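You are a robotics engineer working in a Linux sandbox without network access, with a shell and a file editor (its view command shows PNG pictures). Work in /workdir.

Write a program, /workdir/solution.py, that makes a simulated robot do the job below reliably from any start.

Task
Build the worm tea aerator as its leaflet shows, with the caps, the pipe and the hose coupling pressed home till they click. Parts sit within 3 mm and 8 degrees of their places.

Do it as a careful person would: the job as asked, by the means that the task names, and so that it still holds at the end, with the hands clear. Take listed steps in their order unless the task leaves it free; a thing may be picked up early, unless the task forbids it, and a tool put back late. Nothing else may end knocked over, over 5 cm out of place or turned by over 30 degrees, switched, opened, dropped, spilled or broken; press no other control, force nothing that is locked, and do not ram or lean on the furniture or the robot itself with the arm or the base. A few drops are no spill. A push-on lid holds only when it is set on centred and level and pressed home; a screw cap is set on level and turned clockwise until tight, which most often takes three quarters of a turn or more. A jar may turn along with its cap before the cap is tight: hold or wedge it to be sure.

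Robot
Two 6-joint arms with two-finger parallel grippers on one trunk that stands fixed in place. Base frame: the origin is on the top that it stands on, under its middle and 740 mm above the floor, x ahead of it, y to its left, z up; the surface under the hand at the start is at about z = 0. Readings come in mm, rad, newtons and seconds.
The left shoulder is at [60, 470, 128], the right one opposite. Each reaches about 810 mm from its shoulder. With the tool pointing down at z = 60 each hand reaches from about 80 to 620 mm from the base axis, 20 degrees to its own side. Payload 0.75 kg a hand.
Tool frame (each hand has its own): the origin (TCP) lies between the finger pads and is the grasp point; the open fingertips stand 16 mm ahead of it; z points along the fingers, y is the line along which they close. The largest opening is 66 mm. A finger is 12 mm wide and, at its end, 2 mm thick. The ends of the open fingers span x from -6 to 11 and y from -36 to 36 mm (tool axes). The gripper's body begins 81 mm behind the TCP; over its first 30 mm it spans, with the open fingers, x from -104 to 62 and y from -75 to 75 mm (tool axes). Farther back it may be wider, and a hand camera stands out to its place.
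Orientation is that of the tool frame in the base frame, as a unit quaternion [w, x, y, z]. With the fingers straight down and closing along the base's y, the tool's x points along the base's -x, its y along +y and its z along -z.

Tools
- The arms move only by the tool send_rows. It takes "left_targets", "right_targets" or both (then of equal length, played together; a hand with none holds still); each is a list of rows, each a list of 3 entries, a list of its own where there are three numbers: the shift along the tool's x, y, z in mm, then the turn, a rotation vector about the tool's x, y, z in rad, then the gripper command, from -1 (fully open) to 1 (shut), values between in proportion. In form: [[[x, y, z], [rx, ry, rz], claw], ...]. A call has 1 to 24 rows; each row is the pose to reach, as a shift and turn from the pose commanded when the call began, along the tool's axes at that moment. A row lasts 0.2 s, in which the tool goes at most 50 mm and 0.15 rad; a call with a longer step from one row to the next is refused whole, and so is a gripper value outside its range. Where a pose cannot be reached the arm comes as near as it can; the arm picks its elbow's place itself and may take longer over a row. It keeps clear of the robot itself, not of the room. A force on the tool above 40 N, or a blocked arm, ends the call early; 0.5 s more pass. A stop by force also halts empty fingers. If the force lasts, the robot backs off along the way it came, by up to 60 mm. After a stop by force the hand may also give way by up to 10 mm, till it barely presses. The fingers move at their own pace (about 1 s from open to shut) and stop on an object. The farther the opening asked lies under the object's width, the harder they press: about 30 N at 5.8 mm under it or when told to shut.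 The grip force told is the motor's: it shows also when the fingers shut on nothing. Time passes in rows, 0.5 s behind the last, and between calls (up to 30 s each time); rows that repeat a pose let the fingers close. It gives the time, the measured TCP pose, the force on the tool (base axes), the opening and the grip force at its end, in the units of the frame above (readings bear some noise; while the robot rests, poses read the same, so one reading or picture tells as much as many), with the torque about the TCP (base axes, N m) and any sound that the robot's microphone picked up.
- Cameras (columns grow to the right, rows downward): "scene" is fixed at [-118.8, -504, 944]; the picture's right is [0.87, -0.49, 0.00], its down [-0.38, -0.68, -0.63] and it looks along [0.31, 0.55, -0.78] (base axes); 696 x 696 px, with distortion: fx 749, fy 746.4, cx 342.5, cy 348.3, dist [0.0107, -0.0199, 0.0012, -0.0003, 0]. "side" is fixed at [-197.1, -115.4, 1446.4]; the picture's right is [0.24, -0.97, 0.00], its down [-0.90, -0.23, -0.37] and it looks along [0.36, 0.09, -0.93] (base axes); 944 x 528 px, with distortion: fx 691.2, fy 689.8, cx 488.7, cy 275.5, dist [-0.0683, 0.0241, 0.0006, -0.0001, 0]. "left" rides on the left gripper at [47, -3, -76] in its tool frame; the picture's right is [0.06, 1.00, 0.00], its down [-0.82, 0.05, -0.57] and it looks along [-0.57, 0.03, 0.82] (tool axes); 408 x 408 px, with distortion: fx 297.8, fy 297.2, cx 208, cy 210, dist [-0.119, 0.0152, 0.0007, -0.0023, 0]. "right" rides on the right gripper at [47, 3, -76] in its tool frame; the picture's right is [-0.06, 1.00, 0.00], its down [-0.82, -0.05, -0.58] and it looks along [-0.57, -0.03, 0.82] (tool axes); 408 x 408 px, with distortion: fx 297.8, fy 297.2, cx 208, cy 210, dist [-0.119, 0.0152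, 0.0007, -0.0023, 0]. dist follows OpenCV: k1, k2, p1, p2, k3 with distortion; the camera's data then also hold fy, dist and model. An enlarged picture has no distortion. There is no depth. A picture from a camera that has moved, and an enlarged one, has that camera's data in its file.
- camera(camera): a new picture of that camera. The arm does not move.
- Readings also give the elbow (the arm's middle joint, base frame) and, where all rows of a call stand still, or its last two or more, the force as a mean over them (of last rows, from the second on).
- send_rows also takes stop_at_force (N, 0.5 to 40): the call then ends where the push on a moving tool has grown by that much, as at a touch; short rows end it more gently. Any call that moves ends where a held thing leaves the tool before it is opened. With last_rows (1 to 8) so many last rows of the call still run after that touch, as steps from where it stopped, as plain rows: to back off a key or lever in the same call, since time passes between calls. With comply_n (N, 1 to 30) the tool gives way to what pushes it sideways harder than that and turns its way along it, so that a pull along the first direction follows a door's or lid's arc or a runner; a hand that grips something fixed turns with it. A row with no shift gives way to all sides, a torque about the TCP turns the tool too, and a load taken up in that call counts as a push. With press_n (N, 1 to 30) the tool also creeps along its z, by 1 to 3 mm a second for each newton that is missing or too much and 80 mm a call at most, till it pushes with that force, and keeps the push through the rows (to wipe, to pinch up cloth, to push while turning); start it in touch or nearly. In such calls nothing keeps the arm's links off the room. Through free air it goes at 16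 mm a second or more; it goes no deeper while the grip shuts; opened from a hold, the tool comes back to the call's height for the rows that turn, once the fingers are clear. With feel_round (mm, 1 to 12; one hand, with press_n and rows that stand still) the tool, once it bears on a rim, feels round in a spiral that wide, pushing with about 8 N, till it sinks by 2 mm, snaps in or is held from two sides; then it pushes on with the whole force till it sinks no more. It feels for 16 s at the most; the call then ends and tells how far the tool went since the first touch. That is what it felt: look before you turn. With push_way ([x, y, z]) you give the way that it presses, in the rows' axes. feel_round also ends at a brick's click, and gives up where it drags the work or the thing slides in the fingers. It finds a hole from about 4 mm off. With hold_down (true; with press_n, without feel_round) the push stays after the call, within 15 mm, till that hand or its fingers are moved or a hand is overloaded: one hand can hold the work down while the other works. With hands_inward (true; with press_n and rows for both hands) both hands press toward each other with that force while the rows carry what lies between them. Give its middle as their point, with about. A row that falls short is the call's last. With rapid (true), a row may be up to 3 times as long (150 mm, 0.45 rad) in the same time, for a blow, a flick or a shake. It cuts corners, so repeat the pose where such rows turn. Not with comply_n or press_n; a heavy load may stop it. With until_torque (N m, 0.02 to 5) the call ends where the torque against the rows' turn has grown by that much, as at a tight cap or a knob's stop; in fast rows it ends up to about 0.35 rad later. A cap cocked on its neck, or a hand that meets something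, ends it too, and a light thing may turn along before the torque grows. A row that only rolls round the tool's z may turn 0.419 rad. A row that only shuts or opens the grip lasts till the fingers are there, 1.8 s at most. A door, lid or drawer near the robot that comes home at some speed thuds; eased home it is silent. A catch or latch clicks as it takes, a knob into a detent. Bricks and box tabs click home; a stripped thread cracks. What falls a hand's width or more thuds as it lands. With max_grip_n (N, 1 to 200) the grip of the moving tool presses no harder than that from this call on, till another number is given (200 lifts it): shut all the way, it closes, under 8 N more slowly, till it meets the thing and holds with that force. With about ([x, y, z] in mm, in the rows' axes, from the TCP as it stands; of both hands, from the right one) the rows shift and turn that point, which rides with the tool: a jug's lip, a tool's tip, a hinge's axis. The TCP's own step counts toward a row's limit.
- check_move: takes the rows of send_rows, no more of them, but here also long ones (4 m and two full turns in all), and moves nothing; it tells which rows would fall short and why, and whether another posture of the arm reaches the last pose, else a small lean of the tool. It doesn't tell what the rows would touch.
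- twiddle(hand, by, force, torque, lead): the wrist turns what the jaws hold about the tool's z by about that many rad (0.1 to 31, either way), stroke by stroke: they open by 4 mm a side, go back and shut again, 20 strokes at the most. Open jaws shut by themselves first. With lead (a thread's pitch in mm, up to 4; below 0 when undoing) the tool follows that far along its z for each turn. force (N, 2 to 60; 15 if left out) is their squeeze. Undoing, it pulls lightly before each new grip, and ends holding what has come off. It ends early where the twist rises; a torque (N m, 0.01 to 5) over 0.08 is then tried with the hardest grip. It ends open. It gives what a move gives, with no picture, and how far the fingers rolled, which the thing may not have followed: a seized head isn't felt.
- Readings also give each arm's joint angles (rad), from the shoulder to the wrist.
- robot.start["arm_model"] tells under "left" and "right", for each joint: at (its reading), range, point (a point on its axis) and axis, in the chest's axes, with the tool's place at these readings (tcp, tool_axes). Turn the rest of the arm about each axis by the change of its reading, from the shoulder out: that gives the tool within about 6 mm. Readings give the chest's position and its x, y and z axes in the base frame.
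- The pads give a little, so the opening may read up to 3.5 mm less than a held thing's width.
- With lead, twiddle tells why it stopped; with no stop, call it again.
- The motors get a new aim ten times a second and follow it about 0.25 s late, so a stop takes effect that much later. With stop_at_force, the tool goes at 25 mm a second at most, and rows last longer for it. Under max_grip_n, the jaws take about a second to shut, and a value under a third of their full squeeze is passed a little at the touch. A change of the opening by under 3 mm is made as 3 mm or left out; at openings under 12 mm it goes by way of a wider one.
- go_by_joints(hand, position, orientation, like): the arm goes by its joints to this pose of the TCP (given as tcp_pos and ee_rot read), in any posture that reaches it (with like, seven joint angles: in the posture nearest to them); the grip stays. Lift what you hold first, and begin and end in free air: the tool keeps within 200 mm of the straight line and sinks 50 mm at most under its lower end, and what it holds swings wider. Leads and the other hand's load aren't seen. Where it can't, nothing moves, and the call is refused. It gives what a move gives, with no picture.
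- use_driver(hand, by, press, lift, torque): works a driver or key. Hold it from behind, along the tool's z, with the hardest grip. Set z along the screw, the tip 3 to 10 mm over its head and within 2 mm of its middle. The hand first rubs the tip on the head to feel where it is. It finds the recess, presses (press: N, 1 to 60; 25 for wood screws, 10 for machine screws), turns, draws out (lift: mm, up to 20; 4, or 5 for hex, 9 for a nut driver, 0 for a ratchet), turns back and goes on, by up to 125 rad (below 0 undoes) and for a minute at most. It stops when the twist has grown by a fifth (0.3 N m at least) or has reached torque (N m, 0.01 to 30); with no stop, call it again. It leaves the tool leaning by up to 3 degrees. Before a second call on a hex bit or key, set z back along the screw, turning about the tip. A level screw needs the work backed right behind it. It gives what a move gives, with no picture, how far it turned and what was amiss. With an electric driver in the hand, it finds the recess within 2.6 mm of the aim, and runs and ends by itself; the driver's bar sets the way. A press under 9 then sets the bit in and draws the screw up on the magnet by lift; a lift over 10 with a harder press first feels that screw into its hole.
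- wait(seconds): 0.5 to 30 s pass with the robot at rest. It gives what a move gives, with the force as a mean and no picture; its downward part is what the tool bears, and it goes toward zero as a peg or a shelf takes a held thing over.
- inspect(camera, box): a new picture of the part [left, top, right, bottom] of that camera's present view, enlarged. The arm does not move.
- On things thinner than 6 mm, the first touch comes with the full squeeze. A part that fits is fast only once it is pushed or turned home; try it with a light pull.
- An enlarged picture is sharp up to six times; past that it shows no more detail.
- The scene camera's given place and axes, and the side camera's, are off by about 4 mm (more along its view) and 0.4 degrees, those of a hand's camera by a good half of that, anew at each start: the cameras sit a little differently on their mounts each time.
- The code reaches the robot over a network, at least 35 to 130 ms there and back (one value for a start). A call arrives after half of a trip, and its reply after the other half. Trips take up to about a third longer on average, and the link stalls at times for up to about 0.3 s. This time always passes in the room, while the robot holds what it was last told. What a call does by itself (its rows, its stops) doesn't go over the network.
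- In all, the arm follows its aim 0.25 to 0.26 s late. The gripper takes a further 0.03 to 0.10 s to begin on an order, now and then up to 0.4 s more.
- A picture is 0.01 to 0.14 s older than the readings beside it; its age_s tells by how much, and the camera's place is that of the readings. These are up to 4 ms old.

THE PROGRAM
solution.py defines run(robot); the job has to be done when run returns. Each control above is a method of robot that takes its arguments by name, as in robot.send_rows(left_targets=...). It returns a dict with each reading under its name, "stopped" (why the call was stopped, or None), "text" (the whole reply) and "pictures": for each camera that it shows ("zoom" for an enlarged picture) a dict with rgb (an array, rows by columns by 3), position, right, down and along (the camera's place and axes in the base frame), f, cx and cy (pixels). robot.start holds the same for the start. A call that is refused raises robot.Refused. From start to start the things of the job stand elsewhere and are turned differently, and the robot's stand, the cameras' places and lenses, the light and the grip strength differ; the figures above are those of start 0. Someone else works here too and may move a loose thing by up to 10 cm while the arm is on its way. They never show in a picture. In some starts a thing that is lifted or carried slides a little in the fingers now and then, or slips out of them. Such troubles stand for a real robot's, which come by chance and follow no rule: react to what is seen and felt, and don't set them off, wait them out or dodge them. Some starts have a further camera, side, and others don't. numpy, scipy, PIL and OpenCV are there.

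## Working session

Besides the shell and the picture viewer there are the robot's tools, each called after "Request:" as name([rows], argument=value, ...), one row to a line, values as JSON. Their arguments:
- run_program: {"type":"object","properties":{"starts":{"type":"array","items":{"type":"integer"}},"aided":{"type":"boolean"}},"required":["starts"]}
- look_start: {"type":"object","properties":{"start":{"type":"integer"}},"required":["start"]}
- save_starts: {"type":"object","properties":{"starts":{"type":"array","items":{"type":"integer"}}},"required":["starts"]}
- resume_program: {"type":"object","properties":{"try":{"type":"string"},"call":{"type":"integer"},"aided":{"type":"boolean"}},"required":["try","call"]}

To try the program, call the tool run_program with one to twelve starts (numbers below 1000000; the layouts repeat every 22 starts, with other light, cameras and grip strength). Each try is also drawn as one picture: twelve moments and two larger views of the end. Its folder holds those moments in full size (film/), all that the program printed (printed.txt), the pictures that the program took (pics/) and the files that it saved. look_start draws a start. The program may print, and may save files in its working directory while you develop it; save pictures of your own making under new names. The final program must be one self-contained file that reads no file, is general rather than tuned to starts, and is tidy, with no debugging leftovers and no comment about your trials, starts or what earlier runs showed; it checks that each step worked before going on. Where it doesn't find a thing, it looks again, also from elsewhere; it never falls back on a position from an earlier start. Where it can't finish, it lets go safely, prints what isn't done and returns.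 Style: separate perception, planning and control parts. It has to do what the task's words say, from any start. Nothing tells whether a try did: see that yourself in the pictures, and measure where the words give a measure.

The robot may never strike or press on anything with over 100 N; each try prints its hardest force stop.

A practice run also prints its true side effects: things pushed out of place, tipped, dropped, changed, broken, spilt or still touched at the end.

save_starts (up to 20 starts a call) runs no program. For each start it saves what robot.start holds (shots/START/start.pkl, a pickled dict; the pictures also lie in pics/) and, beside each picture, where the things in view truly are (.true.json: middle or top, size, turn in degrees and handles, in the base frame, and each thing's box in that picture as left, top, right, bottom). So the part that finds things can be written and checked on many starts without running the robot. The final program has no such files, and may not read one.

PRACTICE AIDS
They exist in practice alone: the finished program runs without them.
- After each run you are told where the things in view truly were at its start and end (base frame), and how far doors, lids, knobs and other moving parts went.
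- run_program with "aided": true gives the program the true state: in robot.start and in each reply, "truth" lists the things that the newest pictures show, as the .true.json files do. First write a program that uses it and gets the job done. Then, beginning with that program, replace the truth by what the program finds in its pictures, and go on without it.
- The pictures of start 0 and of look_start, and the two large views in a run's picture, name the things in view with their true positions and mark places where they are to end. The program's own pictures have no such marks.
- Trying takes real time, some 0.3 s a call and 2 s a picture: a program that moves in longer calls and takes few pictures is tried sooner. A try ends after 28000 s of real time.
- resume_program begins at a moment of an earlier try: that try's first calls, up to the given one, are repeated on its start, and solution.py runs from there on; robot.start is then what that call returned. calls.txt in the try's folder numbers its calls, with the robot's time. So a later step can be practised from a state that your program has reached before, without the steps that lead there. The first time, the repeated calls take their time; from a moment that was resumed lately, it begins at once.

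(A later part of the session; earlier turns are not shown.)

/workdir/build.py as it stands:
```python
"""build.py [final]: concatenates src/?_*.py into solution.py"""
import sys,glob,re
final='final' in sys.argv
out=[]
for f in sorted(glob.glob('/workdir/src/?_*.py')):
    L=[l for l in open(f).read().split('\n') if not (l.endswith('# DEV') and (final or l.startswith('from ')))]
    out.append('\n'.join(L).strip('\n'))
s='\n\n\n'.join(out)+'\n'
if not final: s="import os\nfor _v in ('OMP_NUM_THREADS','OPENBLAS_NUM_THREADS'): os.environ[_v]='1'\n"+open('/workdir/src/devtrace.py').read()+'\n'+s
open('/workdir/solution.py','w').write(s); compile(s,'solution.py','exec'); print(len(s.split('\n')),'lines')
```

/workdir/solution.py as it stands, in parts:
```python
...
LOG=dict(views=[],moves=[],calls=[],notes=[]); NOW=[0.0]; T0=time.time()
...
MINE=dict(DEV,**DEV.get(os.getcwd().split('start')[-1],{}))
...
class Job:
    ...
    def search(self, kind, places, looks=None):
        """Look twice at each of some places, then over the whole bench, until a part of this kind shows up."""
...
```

```bash
cd /workdir && cat src/m_hand.py
```

```text
from l_grasp import *  # DEV

# ======================================================================================
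# Control: taking parts and putting them on, guided by the hand's camera
# ======================================================================================

CLICK = 'snap'
MOST_PUSH = 33.0
PROBES = (0, 0, 1.5, -1.5, 3, -3)         # mm along the line of sight, where the camera judges least well


class Held:
    """A part in the fingers; `frame` is its pose in the tool frame."""

    def __init__(self, kind, frame):
        self.kind, self.troubles = kind, 0
        self.place(frame)

    def place(self, frame):
        axis = unit(frame[:3, 2])
        self.frame = framed(frame[:3, 3], axis, np.cross(EY, axis))

    @property
    def mouth(self):
        return carry(self.frame, self.kind.mouth)

    def refit(self, view):
        """Measure how the part sits in the fingers, and hide it in the picture. Returns whether it shows."""
        axes, expected = view.tool[:3, :3], view.tool @ self.frame

        def tried(guess, slack):
            belief = (guess, firmness([slack, 0.5, slack], [0.02, 0.04 * slack, 0.02], axes))
            return Fit([view], self.kind.held_shape, guess, (5 * slack, 3.5 * slack, 6, 4, 2.5, 2), belief)

        def rating(fit):
            return basket_score(view, fit) if self.kind is BASKET else fit.even_score
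        fit = tried(expected, 2.0)
        if self.kind is BASKET:
            nearer = unit(np.cross(axes[:, 1], expected[:3, 2]))
            fits = [tried(shifted(expected, nearer * a + expected[:3, 2] * b), 1.4) for a in (-3, 0, 3) for b in (-4, 0, 4)]
            fit = max(fits, key=rating)
        if rating(fit) < 0.6:
            for shift, pitch in itertools.product((0, -6, -12, -18, -26), (0, -0.1, 0.1, -0.25, 0.25, -0.5, 0.5)):
                other = tried(nudged(expected, np.r_[UP * shift, axes[:, 1] * pitch]), 4.0)
                fit = other if rating(other) > rating(fit) + 0.08 and other.count > 40 else fit
        mark(view, 'held ' + self.kind.name, fit.frame, fit.score, fit.count)  # DEV
        note('   held', fit.score, fit.count, difference(inverse(view.tool) @ fit.frame, self.frame) * [1, 1, 1, 57, 57, 57])  # DEV
        shows = max(fit.score, rating(fit)) > 0.42
        if shows:
            self.place(inverse(view.tool) @ fit.frame)
        view.covered = np.maximum(view.covered, footprint(view, self.kind.shape, view.tool @ self.frame))
        return shows


class Hands:
    """The skills of both arms; one works at a time."""

    def __init__(self, arms, scene, planner):
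        self.arms, self.scene, self.planner = arms, scene, planner
        self.arm, self.held = arms[0], None
        self.threaded = None            # the seat whose post or socket the held part is on

    def use(self, arm):
        """Let this arm work, with the other one out of its way."""
        if arm is not self.arm:
            self.park()
            self.arm = arm

    def park(self):
        if norm(self.arm.tool[:3, 3] - parked(self.arm)[:3, 3]) > 30:
            self.travel(parked(self.arm))

    def travel(self, tool):
        way = self.planner.way(self.arm, tool, self.held)
        self.arm.lag_trim *= 0.5
        self.arm.follow(way, pause=1)

    def look_at(self, point, distance=185.0, spare=25.0, avoid=()):
        self.travel(self.planner.viewpoint(self.arm, point, distance, spare, self.held, avoid))
        view = self.arm.look()
        if self.held:
            self.held.refit(view)
        return view

    def examine(self, part):
        """A close look at a part and what is around it, from a second side if the first leaves doubt."""
        scene, sides = self.scene, []
        for _ in range(2):
            view = self.look_at(part.middle, 150 + 1.5 * part.kind.size, part.kind.size, sides)
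            sides.append(view.tool)
            for board in scene.boards:
                if board.covers(part.middle, 40):
                    board.refit(view)
            seen = scene.observe(view)
            if part in scene.loose and part.kind not in (PIPE, BASKET) and (part not in seen or part.merit < 1.05):
                seen += scene.observe(self.arm.look(part.kind.corners(part.frame, 18)), [part.kind], thorough=True)
                note('   enlarged', part.merit, part.middle, part.axis)  # DEV
            if part in seen or part in scene.loose and scene.follow(view, part):
                return
            if part not in scene.loose:
                break
        scene.forget(part)
        raise Missing(part.kind, part.middle)

    def approach(self, planning):
        """Bring the open fingers before a part, `planning` the grasp anew while it is seen to lie otherwise.

        Returns the plan, or None if there is none, and how far the part lies from where the plan has it."""
        arm = self.arm
        for tries_left in (2, 1, 0):
            plan = planning()
            if not plan:
                return None, None
            part = plan.part
            part.tried_grasps.append(plan.tool)
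            arm.claw = claw_for(plan.opening)
            self.travel(shifted(plan.tool, plan.back * part.kind.stand_off))
            if not self.scene.follow(arm.look(), part):
                raise Trouble(f'the {part.kind.name} has moved')
            shift = part.middle - plan.rest[:3, 3]
            tilt = angle_between(self.scene.resting(part)[:3, 2], plan.rest[:3, 2])
            note('   near look', shift, tilt / DEG, 'lean', plan.lean / DEG)  # DEV
            if norm(shift) < 4 and tilt < 7 * DEG or not tries_left:
                return plan, shift
            part.tried_grasps.pop()

    def take(self, planning):
        """Grasp a part and lift it. Returns whether a grasp could be planned."""
        plan, shift = self.approach(planning)
        if not plan:
            return False
        arm, part = self.arm, plan.part
        tool, pad = shifted(plan.tool, shift), np.array([PAD_MIDDLE, 0, 9.0])
        arm.settle(shifted(tool, plan.back * 14), pad, 1.5)
        arm.line(tool, pace=5.0, free=False)
        for _ in range(2):
            miss = carry(arm.tool, pad) - carry(tool, pad)
            note('   grasp miss', miss)  # DEV
            if norm(miss) > 1.5:
                arm.line(shifted(tool, -np.clip(miss, -1.5, 1.5) * 0.4), pace=5.0, free=False)
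        in_hand = inverse(arm.tool) @ tool @ inverse(plan.grip)
        arm.set_gap(part.kind.width - part.kind.squeeze)
        note('   gap', arm.gap, 'squeeze', arm.squeeze)  # DEV
        if not arm.holds(part.kind.width):
            arm.set_gap(plan.opening)
            arm.line(shifted(tool, plan.back * part.kind.stand_off), free=False)
            raise Trouble(f'the fingers did not close on the {part.kind.name}')
        in_hand[1, 3] = 0.0
        self.held = Held(part.kind, in_hand)
        self.scene.forget(part)
        arm.line(shifted(tool, lift_of(part.kind, plan.rest)), pace=9.0, free=False)
        return True

    def sight_held(self):
        """A picture in which the held part is measured."""
        view = self.arm.look()
        if not self.arm.holds(self.held.kind.width):
            raise Slip(f'the {self.held.kind.name} has left the fingers')
        if not self.held.refit(view):
            raise Trouble(f'the {self.held.kind.name} does not show clearly in the fingers')
        return view

    def let_go(self):
        if self.threaded:
            self.scene.set_built(self.threaded)
        width, self.held, self.threaded = self.held.kind.width, None, None
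        self.arm.set_gap(width + RELEASE)

    def set_down(self):
        """Put the held part on a bare place of the bench; returns it."""
        arm, held, kind = self.arm, self.held, self.held.kind
        shelving, plan = self.planner.shelving(arm, kind, arm.tool[:3, 3]), None
        for _ in range(2):
            plan = shelving(inverse(held.frame), arm.q if plan else None) or plan
            if not plan:
                raise Trouble(f'no place to set the {kind.name} down')
            self.travel(shifted(plan.tool, UP * plan.above))
            frame = plan.tool @ held.frame
            held.refit(arm.look())
            if angle_between((plan.tool @ held.frame)[:3, 2], frame[:3, 2]) < 4 * DEG:
                break
        frame = plan.tool @ held.frame
        tool = shifted(plan.tool, UP * (kind.depth(frame[:3, 2]) - frame[2, 3]))
        arm.settle(shifted(tool, UP * 9), held.frame[:3, 3], 1.5)
        arm.line(shifted(tool, -UP * 0.7), pace=3.5, free=False)
        part = Part(kind, arm.tool @ held.frame, sharpness=2.0)
        note('   set down', part.middle, part.axis, 'force', arm.force)  # DEV
        self.scene.loose.append(part)
        self.let_go()
        arm.line(shifted(tool, UP * plan.above), free=False)
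        return part

    def lower_and_let_go(self):
        """Put the held part on whatever lies under it."""
        self.arm.feel_down()
        self.let_go()
        self.arm.rise(LIFT)

    def tool_for(self, frame):
        """The tool pose, nearest to the present one, that has the held part at this pose."""
        axes = self.arm.tool[:3, :3]
        axes = swing(axes @ self.held.frame[:3, 2], frame[:3, 2]) @ axes
        return pose(axes, frame[:3, 3] - axes @ self.held.frame[:3, 3])

    def thread(self, seat):
        """Bring the held part over its seat and start it on; returns the tool pose for home and the plan."""
        arm, held, planned = self.arm, self.held, self.held.frame
        plan = self.planner.seating(arm, seat, inverse(planned))
        if not plan:
            raise Trouble(f'no way to put the {seat.kind.name} on')
        note('   seating lean', lean_of(inverse(held.frame)) / DEG, 'drop', plan.drop, 'q', arm.kinematics.posture(plan.tool), 'cost', plan.cost)  # DEV
        self.travel(shifted(plan.tool, UP * (seat.travel + HOVER)))

        def offset():
            """Of the part's mouth from where it first meets its post or socket."""
            return carry(arm.tool, held.mouth) - carry(entry, seat.kind.mouth)
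        for attempt, probe in enumerate(PROBES):
            for look in range(4):
                view = self.sight_held()
                if norm(difference(held.frame, planned) / [9, 9, 9, 0.2, 0.2, 0.2]) > 1:
                    raise Trouble(f'the {seat.kind.name} has slid in the fingers')
                base = self.scene.refit_base(view, doubt=2.0 if look or attempt else 6.0)
                entry = shifted(base @ seat.frame, UP * seat.travel)
                note('   over seat', offset())  # DEV
                if norm(offset()[:2]) < 2.5 + abs(probe) and offset()[2] < 15:
                    break
                arm.settle(shifted(self.tool_for(entry), UP * 8), held.mouth, 1.5, pace=7.0)
            aim = shifted(self.tool_for(entry), probe * unit((entry[:3, 3] - arm.lens().eye) * [1, 1, 0]))
            arm.settle(shifted(aim, UP * 3), held.mouth, 0.75, pace=4.0)
            note('   settled', offset())  # DEV
            arm.line(shifted(aim, -UP * 8), pace=3.0, free=False)
            note('   sunk', offset(), 'force', arm.force, 'sight', unit(carry(arm.tool, held.mouth) - arm.lens().eye))  # DEV
            if seat.clicks and -4.5 < offset()[2] < -1.5:
                arm.push(arm.straight(shifted(aim, -UP * 7))[-1], held.mouth, [-UP * force for force in (4, 8, 11, 11)])
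                note('   pushed', offset(), 'force', arm.force)  # DEV
            elif offset()[2] < -4.5 and not seat.clicks:
                self.sight_held()
                note('   seen', offset())  # DEV
            if offset()[2] < -4.5:
                self.threaded = seat
                return self.tool_for(shifted(entry, offset() * [0.5, 0.5, 0] - UP * seat.travel)), plan
            arm.line(shifted(aim, UP * 12), pace=6.0, free=False)
        raise Trouble(f'the {seat.kind.name} does not go on')

    def press(self, tool, point):
        """Push down on a point of the tool with a growing force until there is a click. Returns whether there was."""
        arm = self.arm
        q = arm.kinematics.posture(tool, margin=0.0, spare=0.5, bent=0.05)
        last = 0
        for most in (8, 14, 20, 25, 30, 34, 38, 42):
            if CLICK in arm.heard or norm(arm.force) > MOST_PUSH:
                break
            arm.push(q, point, [-UP * force for force in np.linspace(last, most, 4)[1:]])
            note('   press', most, carry(arm.tool, point) - carry(tool, point), difference(arm.tool, tool)[3:] / DEG, 'force', arm.force)  # DEV
            last = most
        arm.push(q, point, [-UP * force for force in np.linspace(last, 0, 4)])
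        return CLICK in arm.heard

    def slide_home(self, seat, home, plan):
        """Slide or press the threaded part onto its seat, let go and draw back. One that has stayed on top is kept."""
        arm, held = self.arm, self.held
        goal = carry(home, held.mouth)
        if seat.clicks:
            arm.line(home, pace=3.5, free=False)
            if not self.press(home, held.mouth):
                self.sight_held()
                note('   no click', carry(arm.tool, held.mouth) - goal)  # DEV
                if carry(arm.tool, held.mouth)[2] - goal[2] > seat.travel - 3:
                    self.threaded = None
                    arm.line(shifted(home, UP * plan.above), free=False)
                    raise Trouble(f'the {seat.kind.name} has not gone on')
        else:
            arm.line(shifted(home, UP * (plan.drop + 8)), pace=10.0, free=False)
            arm.line(shifted(home, UP * (plan.drop + 0.7)), pace=4.0, free=False)
        note('   down', plan.drop, carry(arm.tool, held.mouth) - goal, 'force', arm.force)  # DEV
        self.let_go()
        arm.line(shifted(home, UP * plan.above), free=False)

    def press_from_above(self, seat, height):
        """Bring a part that stands `height` above its seat down with the fingertips."""
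        plan = self.planner.thumbing(seat, height, self.arm)
        if not plan:
            raise Trouble(f'no way to press on the {seat.kind.name}')
        note('   thumbing', plan.arm.side, 'lean', math.acos(-plan.tool[2, 2]) / DEG, 'depth', plan.depth, 'cost', plan.cost)  # DEV
        self.use(plan.arm)
        arm, axes, over = self.arm, plan.tool[:3, :3], seat.top - seat.pressed_at[2]
        arm.set_gap(max(seat.gap, 20))
        self.travel(shifted(plan.tool, UP * (HOVER + over)))
        base = self.scene.refit_base(arm.look(), base_shape(self.scene.built, seat, height))
        tool = pose(axes, carry(base, seat.pressed_at + UP * height) - axes @ plan.tip)
        arm.set_gap(seat.gap)
        arm.settle(shifted(tool, UP * (5 + over)), plan.tip, 0.9, pace=6.0)
        arm.line(shifted(tool, -UP * plan.depth), pace=3.0, free=False)
        note('   thumb', carry(arm.tool, plan.tip) - carry(tool, plan.tip), 'force', arm.force)  # DEV
        if seat.clicks:
            self.press(tool, plan.tip)
        arm.line(shifted(tool, UP * (HOVER + over)), free=False)
        arm.set_gap(max(seat.gap, 40))

    def height_over(self, seat):
        """Look at a seat, from up to three sides: how far its part stands above it, or None if it is not on."""
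        scene, sides = self.scene, []
        for raised in (10, 10 + seat.travel / 2, 10 + seat.travel / 2):
            middle = carry(scene.base, seat.frame[:3, 3]) + UP * raised
            view = self.look_at(middle, 185 + raised + seat.kind.half, 25 + raised + seat.kind.half, sides)
            sides.append(view.tool)
            height = scene.height_over(view, seat)
            if height is not None:
                return height
        return None
```

```bash
cd /workdir && cat src/k_scene.py
```

```text
from j_spot import *  # DEV

# ======================================================================================
# Perception: all that is known of the bench
# ======================================================================================

SEARCH_ORDER = (BASKET, STONE, COUPLING, COLLAR, LID, CAP, GASKET)      # tall parts hide low ones
LEAST_MERIT = {BASKET: 0.85, COUPLING: 0.85}
POT = Shape((0, 0, 'orange', [(0, 0), (28, 0), (38, 60), (0, 60)]))
ARM_FOOT = ((0, 106, 55), (0.9, 109, 45), (-0.9, 109, 45), (math.pi / 2, 100, 40))      # an octagon, as four boxes
ROBOT_BODY = [column(0, 0, 55, 700, margin=6)] + [column(60, y, 78, 150, margin=6) for y in (-470, 470)] + [
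    Block(pose(turn_z(heading), (60, y, 42)), (length, width, 43), margin=4)
    for y in (-470, 470) for heading, length, width in ARM_FOOT]


def footprint(view, shape, frame):
    return cv2.dilate(silhouette(view, shape, frame), np.ones((5, 5), np.uint8)) > 0


def resized(mask, view):
    return cv2.resize(mask.astype(np.uint8), (view.width, view.height), interpolation=cv2.INTER_NEAREST) > 0


class Part:
    def __init__(self, kind, frame, sharpness=0.0):
        self.kind, self.sharpness = kind, sharpness
        self.frame = self.last_seen = frame
        self.sightings, self.merit, self.failures, self.tried_grasps = [], 0.0, 0, []

    @property
    def frame(self):
        return self._frame

    @frame.setter
    def frame(self, frame):
        axis = frame[:3, 2]
        self._frame = axis_pose(frame[:3, 3], -axis if self.kind.either_way and axis[2] < 0 else axis)

    @property
    def middle(self):
        return self.frame[:3, 3]

    @property
    def axis(self):
        return self.frame[:3, 2]

    def blocks(self):
        if self.kind is LID:
            return [Block(self.frame @ pose(None, -7.5 * UP), (LID.radius, 2.5)), Block(self.frame, (LID.width / 2, LID.half))]
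        return [Block(self.frame, (self.kind.radius, self.kind.half))]


class Scene:
    def __init__(self):
        self.base = None
        self.base_checks = 0            # wide looks in a row that have found it in its place after a doubt
        self.boards, self.leaflets, self.pots = [], [], []
        self.loose = []
        self.built, self.base_shape = [], base_shape([])

    def set_built(self, seat, filled=True):
        self.built = [other for other in self.built if other is not seat] + [seat] * filled
        self.base_shape, self.base_checks = base_shape(self.built), 0

    def parts(self, kind):
        return [part for part in self.loose if part.kind is kind]

    def forget(self, part):
        self.loose = [other for other in self.loose if other is not part]

    def furnish(self, views):
        self.boards, self.leaflets, self.pots = find_boards(views), find_leaflets(views), find_pots(views)

    def floors(self):
        """What parts can rest on, as obstacles."""
        return ([Block(pose(None, -100 * UP), (2000, 2000, 100)), column(*self.base[:2, 3], DECK_RADIUS, DECK)]
                + [board.slab() for board in self.boards])

    def things(self, without=None):
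        """All other obstacles, but for a part or a filled seat."""
        found = ROBOT_BODY + [leaflet_block(leaflet) for leaflet in self.leaflets] + [column(*pot[:2], 44, 70) for pot in self.pots]
        for shape, frame in [self.assembly(without)] + [(board.pegs, board.frame) for board in self.boards]:
            found += columns(shape, frame)
        for part in self.loose:
            if part is not without:
                found += part.blocks()
        return found

    def resting(self, part):
        """The part's pose put right by what it must rest on: level if nearly so, and touching table, board or deck."""
        axis = part.axis
        if abs(axis[2]) > math.cos(6 * DEG):
            axis = UP * np.sign(axis[2])
        elif abs(axis[2]) < math.sin(4 * DEG):
            axis = unit(axis * [1, 1, 0])
        lowest = part.middle[2] - part.kind.depth(axis)
        floors = [DECK] if self.ground(part.middle) == DECK else (
            [BOARD_TOP] * any(board.covers(part.middle, 4) for board in self.boards)
            + [0.0] * (not any(board.covers(part.middle, -part.kind.size) for board in self.boards)))
        rise = min((floor - lowest for floor in floors), key=abs)
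        return axis_pose(part.middle + UP * np.clip(rise, -4, 3 if part.kind is PIPE else 12), axis)

    def ground(self, point, border=0.0):
        """Height of what lies under a point, halfway on a board's edge; the deck counts as wider by `border`."""
        if norm((point - self.base[:3, 3])[:2]) < DECK_RADIUS + border:
            return DECK
        return sum(BOARD_TOP / 2 * board.covers(point, edge) for board in self.boards for edge in (-12, 12))

    def on_bench(self, points):
        """Could a loose part lie at these points?"""
        x, y = points[..., 0], points[..., 1]
        free = (x > -60) & (x < 640) & (np.abs(y) < 640) & (np.hypot(x, y) > 62) & (np.hypot(x - 60, np.abs(y) - 470) > 100)
        for leaflet in self.leaflets:
            local = carry(inverse(leaflet), points)
            free &= (local[..., 0] < 12) | (np.abs(local[..., 1]) > 245)
        for pot in self.pots:
            free &= np.hypot(x - pot[0], y - pot[1]) > 42
        return free

    def assembly(self, without=None):
        """Shape and pose of the base with what is built on it."""
        shape = base_shape([seat for seat in self.built if seat is not without]) if without in self.built else self.base_shape
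        return shape, self.base

    def neighbours(self, point, without=None):
        """Shapes and poses that may hide a part at the point."""
        shapes = [(part.kind.shape, part.frame) for part in self.loose
                  if part is not without and norm((part.middle - point)[:2]) < 3 * part.kind.size + 30]
        shapes += [(board.pegs, board.frame) for board in self.boards if board.covers(point, 30)]
        return shapes + [self.assembly()] * int(norm((self.base[:3, 3] - point)[:2]) < 150)

    def outlook(self, view):
        """Of a picture: the pixels that show the bench nearby, those that are hidden, and the spot in its middle."""
        grid = np.stack(np.meshgrid(np.arange(4, view.width, 8), np.arange(4, view.height, 8)), -1)
        spots = view.at_height(grid, 12.0).reshape(*grid.shape[:2], 3)
        near = self.on_bench(spots) & (norm(spots - view.eye, axis=-1) < 1.35 * view.eye[2] + 40)
        hidden = view.covered > 0.5
        for shape, frame in ([self.assembly()] + [(POT, pose(None, pot)) for pot in self.pots]
                             + [(PIPE_HOLDER, board.frame) for board in self.boards if board.pegs is LARGE_PEGS]):
            hidden |= footprint(view, shape, frame)
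        return resized(near, view), hidden, spots[len(spots) // 2, spots.shape[1] // 2]

    def observe(self, view, kinds=SEARCH_ORDER, thorough=False):
        """Bring the loose parts of these kinds up to date with a picture; returns those that it shows."""
        near, hidden, middle = self.outlook(view)
        seen = []
        for kind in SEARCH_ORDER:
            small = coarse(view, kind, view.scale(middle))
            if kind in kinds:
                for pixel in seeds(small, kind, resized(near, small) & ~resized(hidden, small), small.scale(middle)):
                    part = self.spot(view, small, kind, pixel, resized(hidden, small), seen, thorough)
                    if part:
                        seen.append(part)
                        hidden |= footprint(view, kind.shape, part.last_seen)
            for part in [part for part in self.parts(kind) if part not in seen]:
                if self.is_gone(small, part, resized(hidden, small)):
                    self.forget(part)
                else:
                    hidden |= footprint(view, kind.shape, part.frame)
        return seen

    def spot(self, view, small, kind, pixel, hidden, seen, thorough):
        """The part, known or new, at a pixel of the coarse view; or None."""
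        if hidden[pixel[1], pixel[0]]:
            return None
        point = small.at_height(pixel, 5 + kind.half)[0]

        def apart(part):
            return norm(part.middle - small.at_height(pixel, part.middle[2])[0])
        known = min((part for part in self.parts(kind) if part not in seen and apart(part) < kind.size + 6), key=apart, default=None)
        patch = Patch(small, kind, pixel, (2 if kind is COUPLING else 1.6) * kind.size * small.scale(point), hidden)
        low, high = self.ground(point, -10), self.ground(small.at_height(pixel, DECK + kind.half)[0], 3)
        grounds = [low] * int(low < DECK) + [high] * int(high == DECK)
        fits = [identify(view, patch, ground, self.neighbours(point, known), known and known.frame, thorough) for ground in grounds]
        fits = [fit for fit, ground in zip(fits, grounds) if fit and (self.ground(fit.frame[:3, 3]) == DECK) == (ground == DECK)]
        fit = max(fits, key=lambda fit: fit.merit, default=None)
        if not fit:
            return None
        whole = silhouette(small, kind.shape, fit.frame)
        shown = (whole & ~hidden).sum() / max(whole.sum(), 1) * view.shows(kind.corners(fit.frame)).mean()
        mark(view, kind.name, fit.frame, fit.score, fit.overlap, fit.merit, shown)  # DEV
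        if fit.merit < LEAST_MERIT.get(kind, 0.9) or shown < 0.6 or not self.on_bench(fit.frame[:3, 3]):
            return None
        sharpness = view.scale(point) ** 0.5 * shown ** 2 * fit.merit ** 2
        part = known or Part(kind, fit.frame)
        if sharpness > 0.8 * part.sharpness or norm(part.middle - fit.frame[:3, 3]) > 12:
            part.frame, part.sharpness = fit.frame, sharpness
        part.last_seen, part.merit = fit.frame, fit.merit
        part.sightings.append(Sighting(view, fit))
        if not known:
            self.loose.append(part)
        return part

    def is_gone(self, view, part, hidden):
        """Does the picture show the part's place bare?"""
        whole = silhouette(view, part.kind.shape, part.frame) > 0
        shown = whole & ~hidden
        if not view.shows(part.middle, 12) or shown.sum() <= 0.6 * whole.sum():
            return False
        return colour_layer(view, part.kind)[shown].mean() < 0.15

    def follow(self, view, part):
        """Is the part still where it was, to a few millimetres? Its pose is then taken from this picture."""
        kind, others = part.kind, self.neighbours(part.middle, part)
        if kind in (PIPE, BASKET):
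            fit = (fit_pipe if kind is PIPE else fit_basket)(view, part.frame, others)
        else:
            fit = refine(view, kind, part.frame, others, 4.0, tilt=0.08)
        mark(view, part.kind.name, fit.frame, fit.score, fit.count)  # DEV
        note('   follow', fit.score, fit.outline_score, fit.even_score, fit.count, fit.frame[:3, 3] - part.middle)  # DEV
        if max(fit.score, fit.outline_score - 0.05) < (0.6 if kind is PIPE else 0.45) or fit.count < 25:
            return False
        part.frame = self.bedded(view, fit.frame) if kind is PIPE else fit.frame
        part.sharpness = view.scale(part.middle) ** 0.5 * 1.5
        return True

    def bedded(self, view, frame):
        """The pipe's pose; if it lies, its ends are moved along their lines of sight till it rests as low as it can."""
        if abs(frame[2, 2]) > 0.6:
            return frame
        ends = carry(frame, [PIPE.mouth, -PIPE.mouth]) - view.eye
        heights = PIPE.radius + np.array(sorted(itertools.product(np.arange(0, 70, 1.5), repeat=2), key=sum))
        ends = view.eye + ends * ((heights - view.eye[2]) / ends[:, 2])[..., None]
        undersides = np.linspace(ends[:, 0], ends[:, 1], 25, axis=1) - UP * (PIPE.radius - 0.5)
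        first, second = ends[np.argmax(clearance(undersides, 0.0, self.floors(), enough=1.0) > 0)]
        return axis_pose((first + second) / 2, second - first)

    def refit_base(self, view, shape=None, doubt=6.0):
        """The base's pose as this picture has it; it is expected within about `doubt` mm of where it was."""
        shape = shape or self.base_shape
        first = float(np.clip(5 * view.scale(self.base[:3, 3] + UP * 70), 5, 20))
        belief = (self.base, firmness([doubt, doubt, 0.9], [0.006, 0.006, 0.008]))
        fit = Fit([view], shape, self.base, (first, first, 0.7 * first, 0.45 * first, 3, 2, 2), belief)
        mark(view, 'base', fit.frame, fit.score, fit.count, shape)  # DEV
        note('   base', fit.score, fit.count, difference(fit.frame, self.base) * [1, 1, 1, 57, 57, 57])  # DEV
        if fit.score > 0.45 and fit.count >= 20:
            self.base = levelled(fit.frame)
            return fit.frame
        if fit.count >= 20 and self.base_checks < 1 + (fit.score < 0.3):
            raise Lost('the base is not where it was')
        return self.base

    def height_over(self, view, seat):
        """How far a part stands above its seat in this picture, or None if it does not show on its post or socket."""
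        base = self.refit_base(view, self.assembly(seat)[0])
        home, others = base @ seat.frame, [(self.assembly(seat)[0], base)]
        heights = np.arange(0, seat.travel + 3, 6)
        for some, tilt, least in ((heights[:3], 0.03, 0.55), (heights, 0.06, 0.45)):
            guesses = [shifted(home, UP * height) for height in some]
            fits = [Fit([view], seat.kind.shape, guess, (8, 6, 4, 2.5, 2), (guess, firmness([0.7, 0.7, 4], tilt)), others)
                    for guess in guesses]
            fit = max(fits, key=lambda fit: fit.score * (fit.count > 20) - 0.004 * min(abs(fit.frame[2, 3] - home[2, 3]), 25))
            note('   check', fit.score, fit.outline_score, fit.count, difference(fit.frame, home) * [1, 1, 1, 57, 57, 57])  # DEV
            if fit.score > least and fit.count > 20:
                mark(view, seat.kind.name, fit.frame, fit.score, fit.count)  # DEV
                return fit.frame[2, 3] - home[2, 3]
        return None

    def find_base(self, view):
        """Search a wide picture for the base, which may have been moved. Returns whether it shows."""
        fits = [fit_base(view, self.base_shape, self.base), search_base(view, self.base_shape)]
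        fit = max(filter(None, fits), key=lambda fit: fit.score, default=None)
        if fit:
            options = [fit.frame @ pose(turn_z(k * math.pi / 2)) for k in range(4)]
            scores = [Fit([view], self.base_shape, frame, (2,)).score - 0.03 * norm(difference(frame, self.base)[3:])
                      for frame in options]
            found = levelled(options[int(np.argmax(scores))])
            stayed = norm(difference(found, self.base) / [5, 5, 5, 1, 1, 0.07]) < 1
            self.base, self.base_checks = found, stayed * (self.base_checks + 1)
        return fit is not None

    def holders(self):
        """Poses of the pipe as it stands in a board's holder."""
        return [pose(None, carry(board.frame, HOLDER + UP * (BOARD_TOP + PIPE.half)))
                for board in self.boards if board.pegs is LARGE_PEGS]

    def find_pipe(self, view):
        """Look for the pipe in its holder, standing elsewhere or lying."""
        near, hidden, middle = self.outlook(view)
        places = Grid(2.0, middle[0] + np.array([-150, 150]), middle[1] + np.array([-150, 150])).points(0).reshape(-1, 3)
        places = places[self.on_bench(places) & (norm((places - self.base[:3, 3])[:, :2], axis=1) > DECK_RADIUS)]
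        if not len(places) or not (near & ~hidden).any():
            return
        places[:, 2] = BOARD_TOP * sum(board.covers(places) for board in self.boards)
        fits = [fit_pipe(view, frame, self.neighbours(frame[:3, 3])) for frame in self.holders() if view.shows(frame[:3, 3])]
        fits += [refine(view, PIPE, guess, self.neighbours(guess[:3, 3]), 4.0, tilt=0.05) for guess in standing_pipes(view, places)]
        fits += [refine(view, PIPE, guess, self.neighbours(guess[:3, 3]), 7.0, tilt=0.12)
                 for guess in fallen_pipes(view, near & ~hidden, view.scale(middle), self.ground)]
        fits = [fit for fit in fits if fit.count > 45 * view.scale(fit.frame[:3, 3]) and 2 < fit.frame[2, 3] < 115
                and self.on_bench(fit.frame[:3, 3])]
        fit = max(fits, key=lambda fit: fit.even_score, default=None)
        if fit: mark(view, 'pipe', fit.frame, fit.even_score, fit.score, fit.count); note('   pipe', fit.even_score, fit.score, fit.count, fit.frame[:3, 3], fit.frame[:3, 2])  # DEV
        if fit and fit.even_score > 0.66:
            self.loose.append(Part(PIPE, self.bedded(view, fit.frame)))

    def calibrate(self, arms, base_sightings):
        """Correct the arms' readings by the base and by the parts, which stand on known heights."""
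        parts = [part for part in self.loose if part.sightings]
        marks = [(self.base, [30, 30, 0.1, 0.001, 0.001, 0.3], base_sightings)]
        for part in parts:
            ground = self.ground(part.middle)
            if abs(part.axis[2]) > math.cos(8 * DEG) and ground in (0, BOARD_TOP):
                marks.append((pose(None, [*part.middle[:2], ground + part.kind.half]), [30, 30, 0.3, 0, 0, 0], part.sightings))
            else:
                marks.append((pose(None, part.middle), [30, 30, 8, 0, 0, 0], part.sightings))
        base, *frames = calibrate(arms, marks)
        self.base = levelled(base)
        for part, frame in zip(parts, frames):
            part.frame = axis_pose(frame[:3, 3], part.axis)
```

```bash
cd /workdir && cp solution.py tmp/solution_dev_020b.py && python3 build.py final && cat > tmp/lint.py <<'EOF'
import ast,re,collections
s=open('/workdir/solution.py').read(); t=ast.parse(s)
loads=collections.Counter(); attrs=collections.Counter()
for n in ast.walk(t):
    if isinstance(n,ast.Name) and isinstance(n.ctx,ast.Load): loads[n.id]+=1
    if isinstance(n,ast.Attribute) and isinstance(n.ctx,ast.Load): attrs[n.attr]+=1
top=collections.Counter()
for n in t.body:
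    names=[]
    if isinstance(n,(ast.FunctionDef,ast.ClassDef)): names=[n.name]
    elif isinstance(n,ast.Assign): names=[x.id for tg in n.targets for x in ast.walk(tg) if isinstance(x,ast.Name)]
    elif isinstance(n,ast.Import): names=[a.asname or a.name for a in n.names]
    elif isinstance(n,ast.ImportFrom): names=[a.asname or a.name for a in n.names]
    for x in names:
        top[x]+=1
        if not loads[x]: print('unused top',x,n.lineno)
        if top[x]>1: print('dup top',x,n.lineno)
for c in [n for n in t.body if isinstance(n,ast.ClassDef)]:
    for f in c.body:
        if isinstance(f,ast.FunctionDef) and not f.name.startswith('__') and not attrs[f.name]: print('unused method',c.name,f.name)
for n in ast.walk(t):
    if isinstance(n,ast.Attribute) and isinstance(n.ctx,ast.Store) and not attrs[n.attr]: print('unused attr',n.attr,n.lineno)
import builtins
def scope(f,outer):
    st=set();ld=set()
    for n in ast.walk(f):
        if isinstance(n,ast.Name): (ld if isinstance(n.ctx,ast.Load) else st).add(n.id)
        if isinstance(n,ast.arg): st.add(n.arg)
        if isinstance(n,(ast.FunctionDef,)) and n is not f: st.add(n.name)
        if isinstance(n,ast.ExceptHandler) and n.name: st.add(n.name)
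    for x in st-ld-{'_','self'}: print('unused local',f.name,x,f.lineno)
    for x in ld-st-set(top)-set(dir(builtins)): print('UNDEFINED',f.name,x,f.lineno)
for n in t.body:
    if isinstance(n,ast.FunctionDef): scope(n,None)
    if isinstance(n,ast.ClassDef):
        for f in n.body:
            if isinstance(f,ast.FunctionDef): scope(f,None)
L=s.split('\n')
print('long', [(i+1,len(l)) for i,l in enumerate(L) if len(l)>128])
print('>120:',sum(len(l)>120 for l in L))
print([ (i+1,l) for i,l in enumerate(L) if re.search(r'DEV|note\(|mark\(|trace|print\(|open\(|LOG|MINE',l)])
EOF
python3 tmp/lint.py
```

```text
2808 lines
unused top wrap 106
dup top GASKET 618
unused top run 2798
unused method View rubber
unused method View mesh
unused attr bare 454
unused local edges eye 689
unused local edges spacing 689
unused local follow start 1011
unused local build trouble 2766
long [(627, 132), (972, 131), (1508, 130), (1565, 130), (1589, 129), (1685, 132), (1774, 133), (1778, 132), (1779, 129), (1883, 132), (2210, 129)]
>120: 49
[(1620, 'def footprint(view, shape, frame):'), (1744, '            hidden |= footprint(view, shape, frame)'), (1758, '                        hidden |= footprint(view, kind.shape, part.last_seen)'), (1763, '                    hidden |= footprint(view, kind.shape, part.frame)'), (2282, '        view.covered = np.maximum(view.covered, footprint(view, self.kind.shape, view.tool @ self.frame))'), (2804, "        print(f'Stopped: {trouble}.')"), (2807, "    print(f'Not in place or not clicked home: {left}.' if left else 'The aerator is built.')")]
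```

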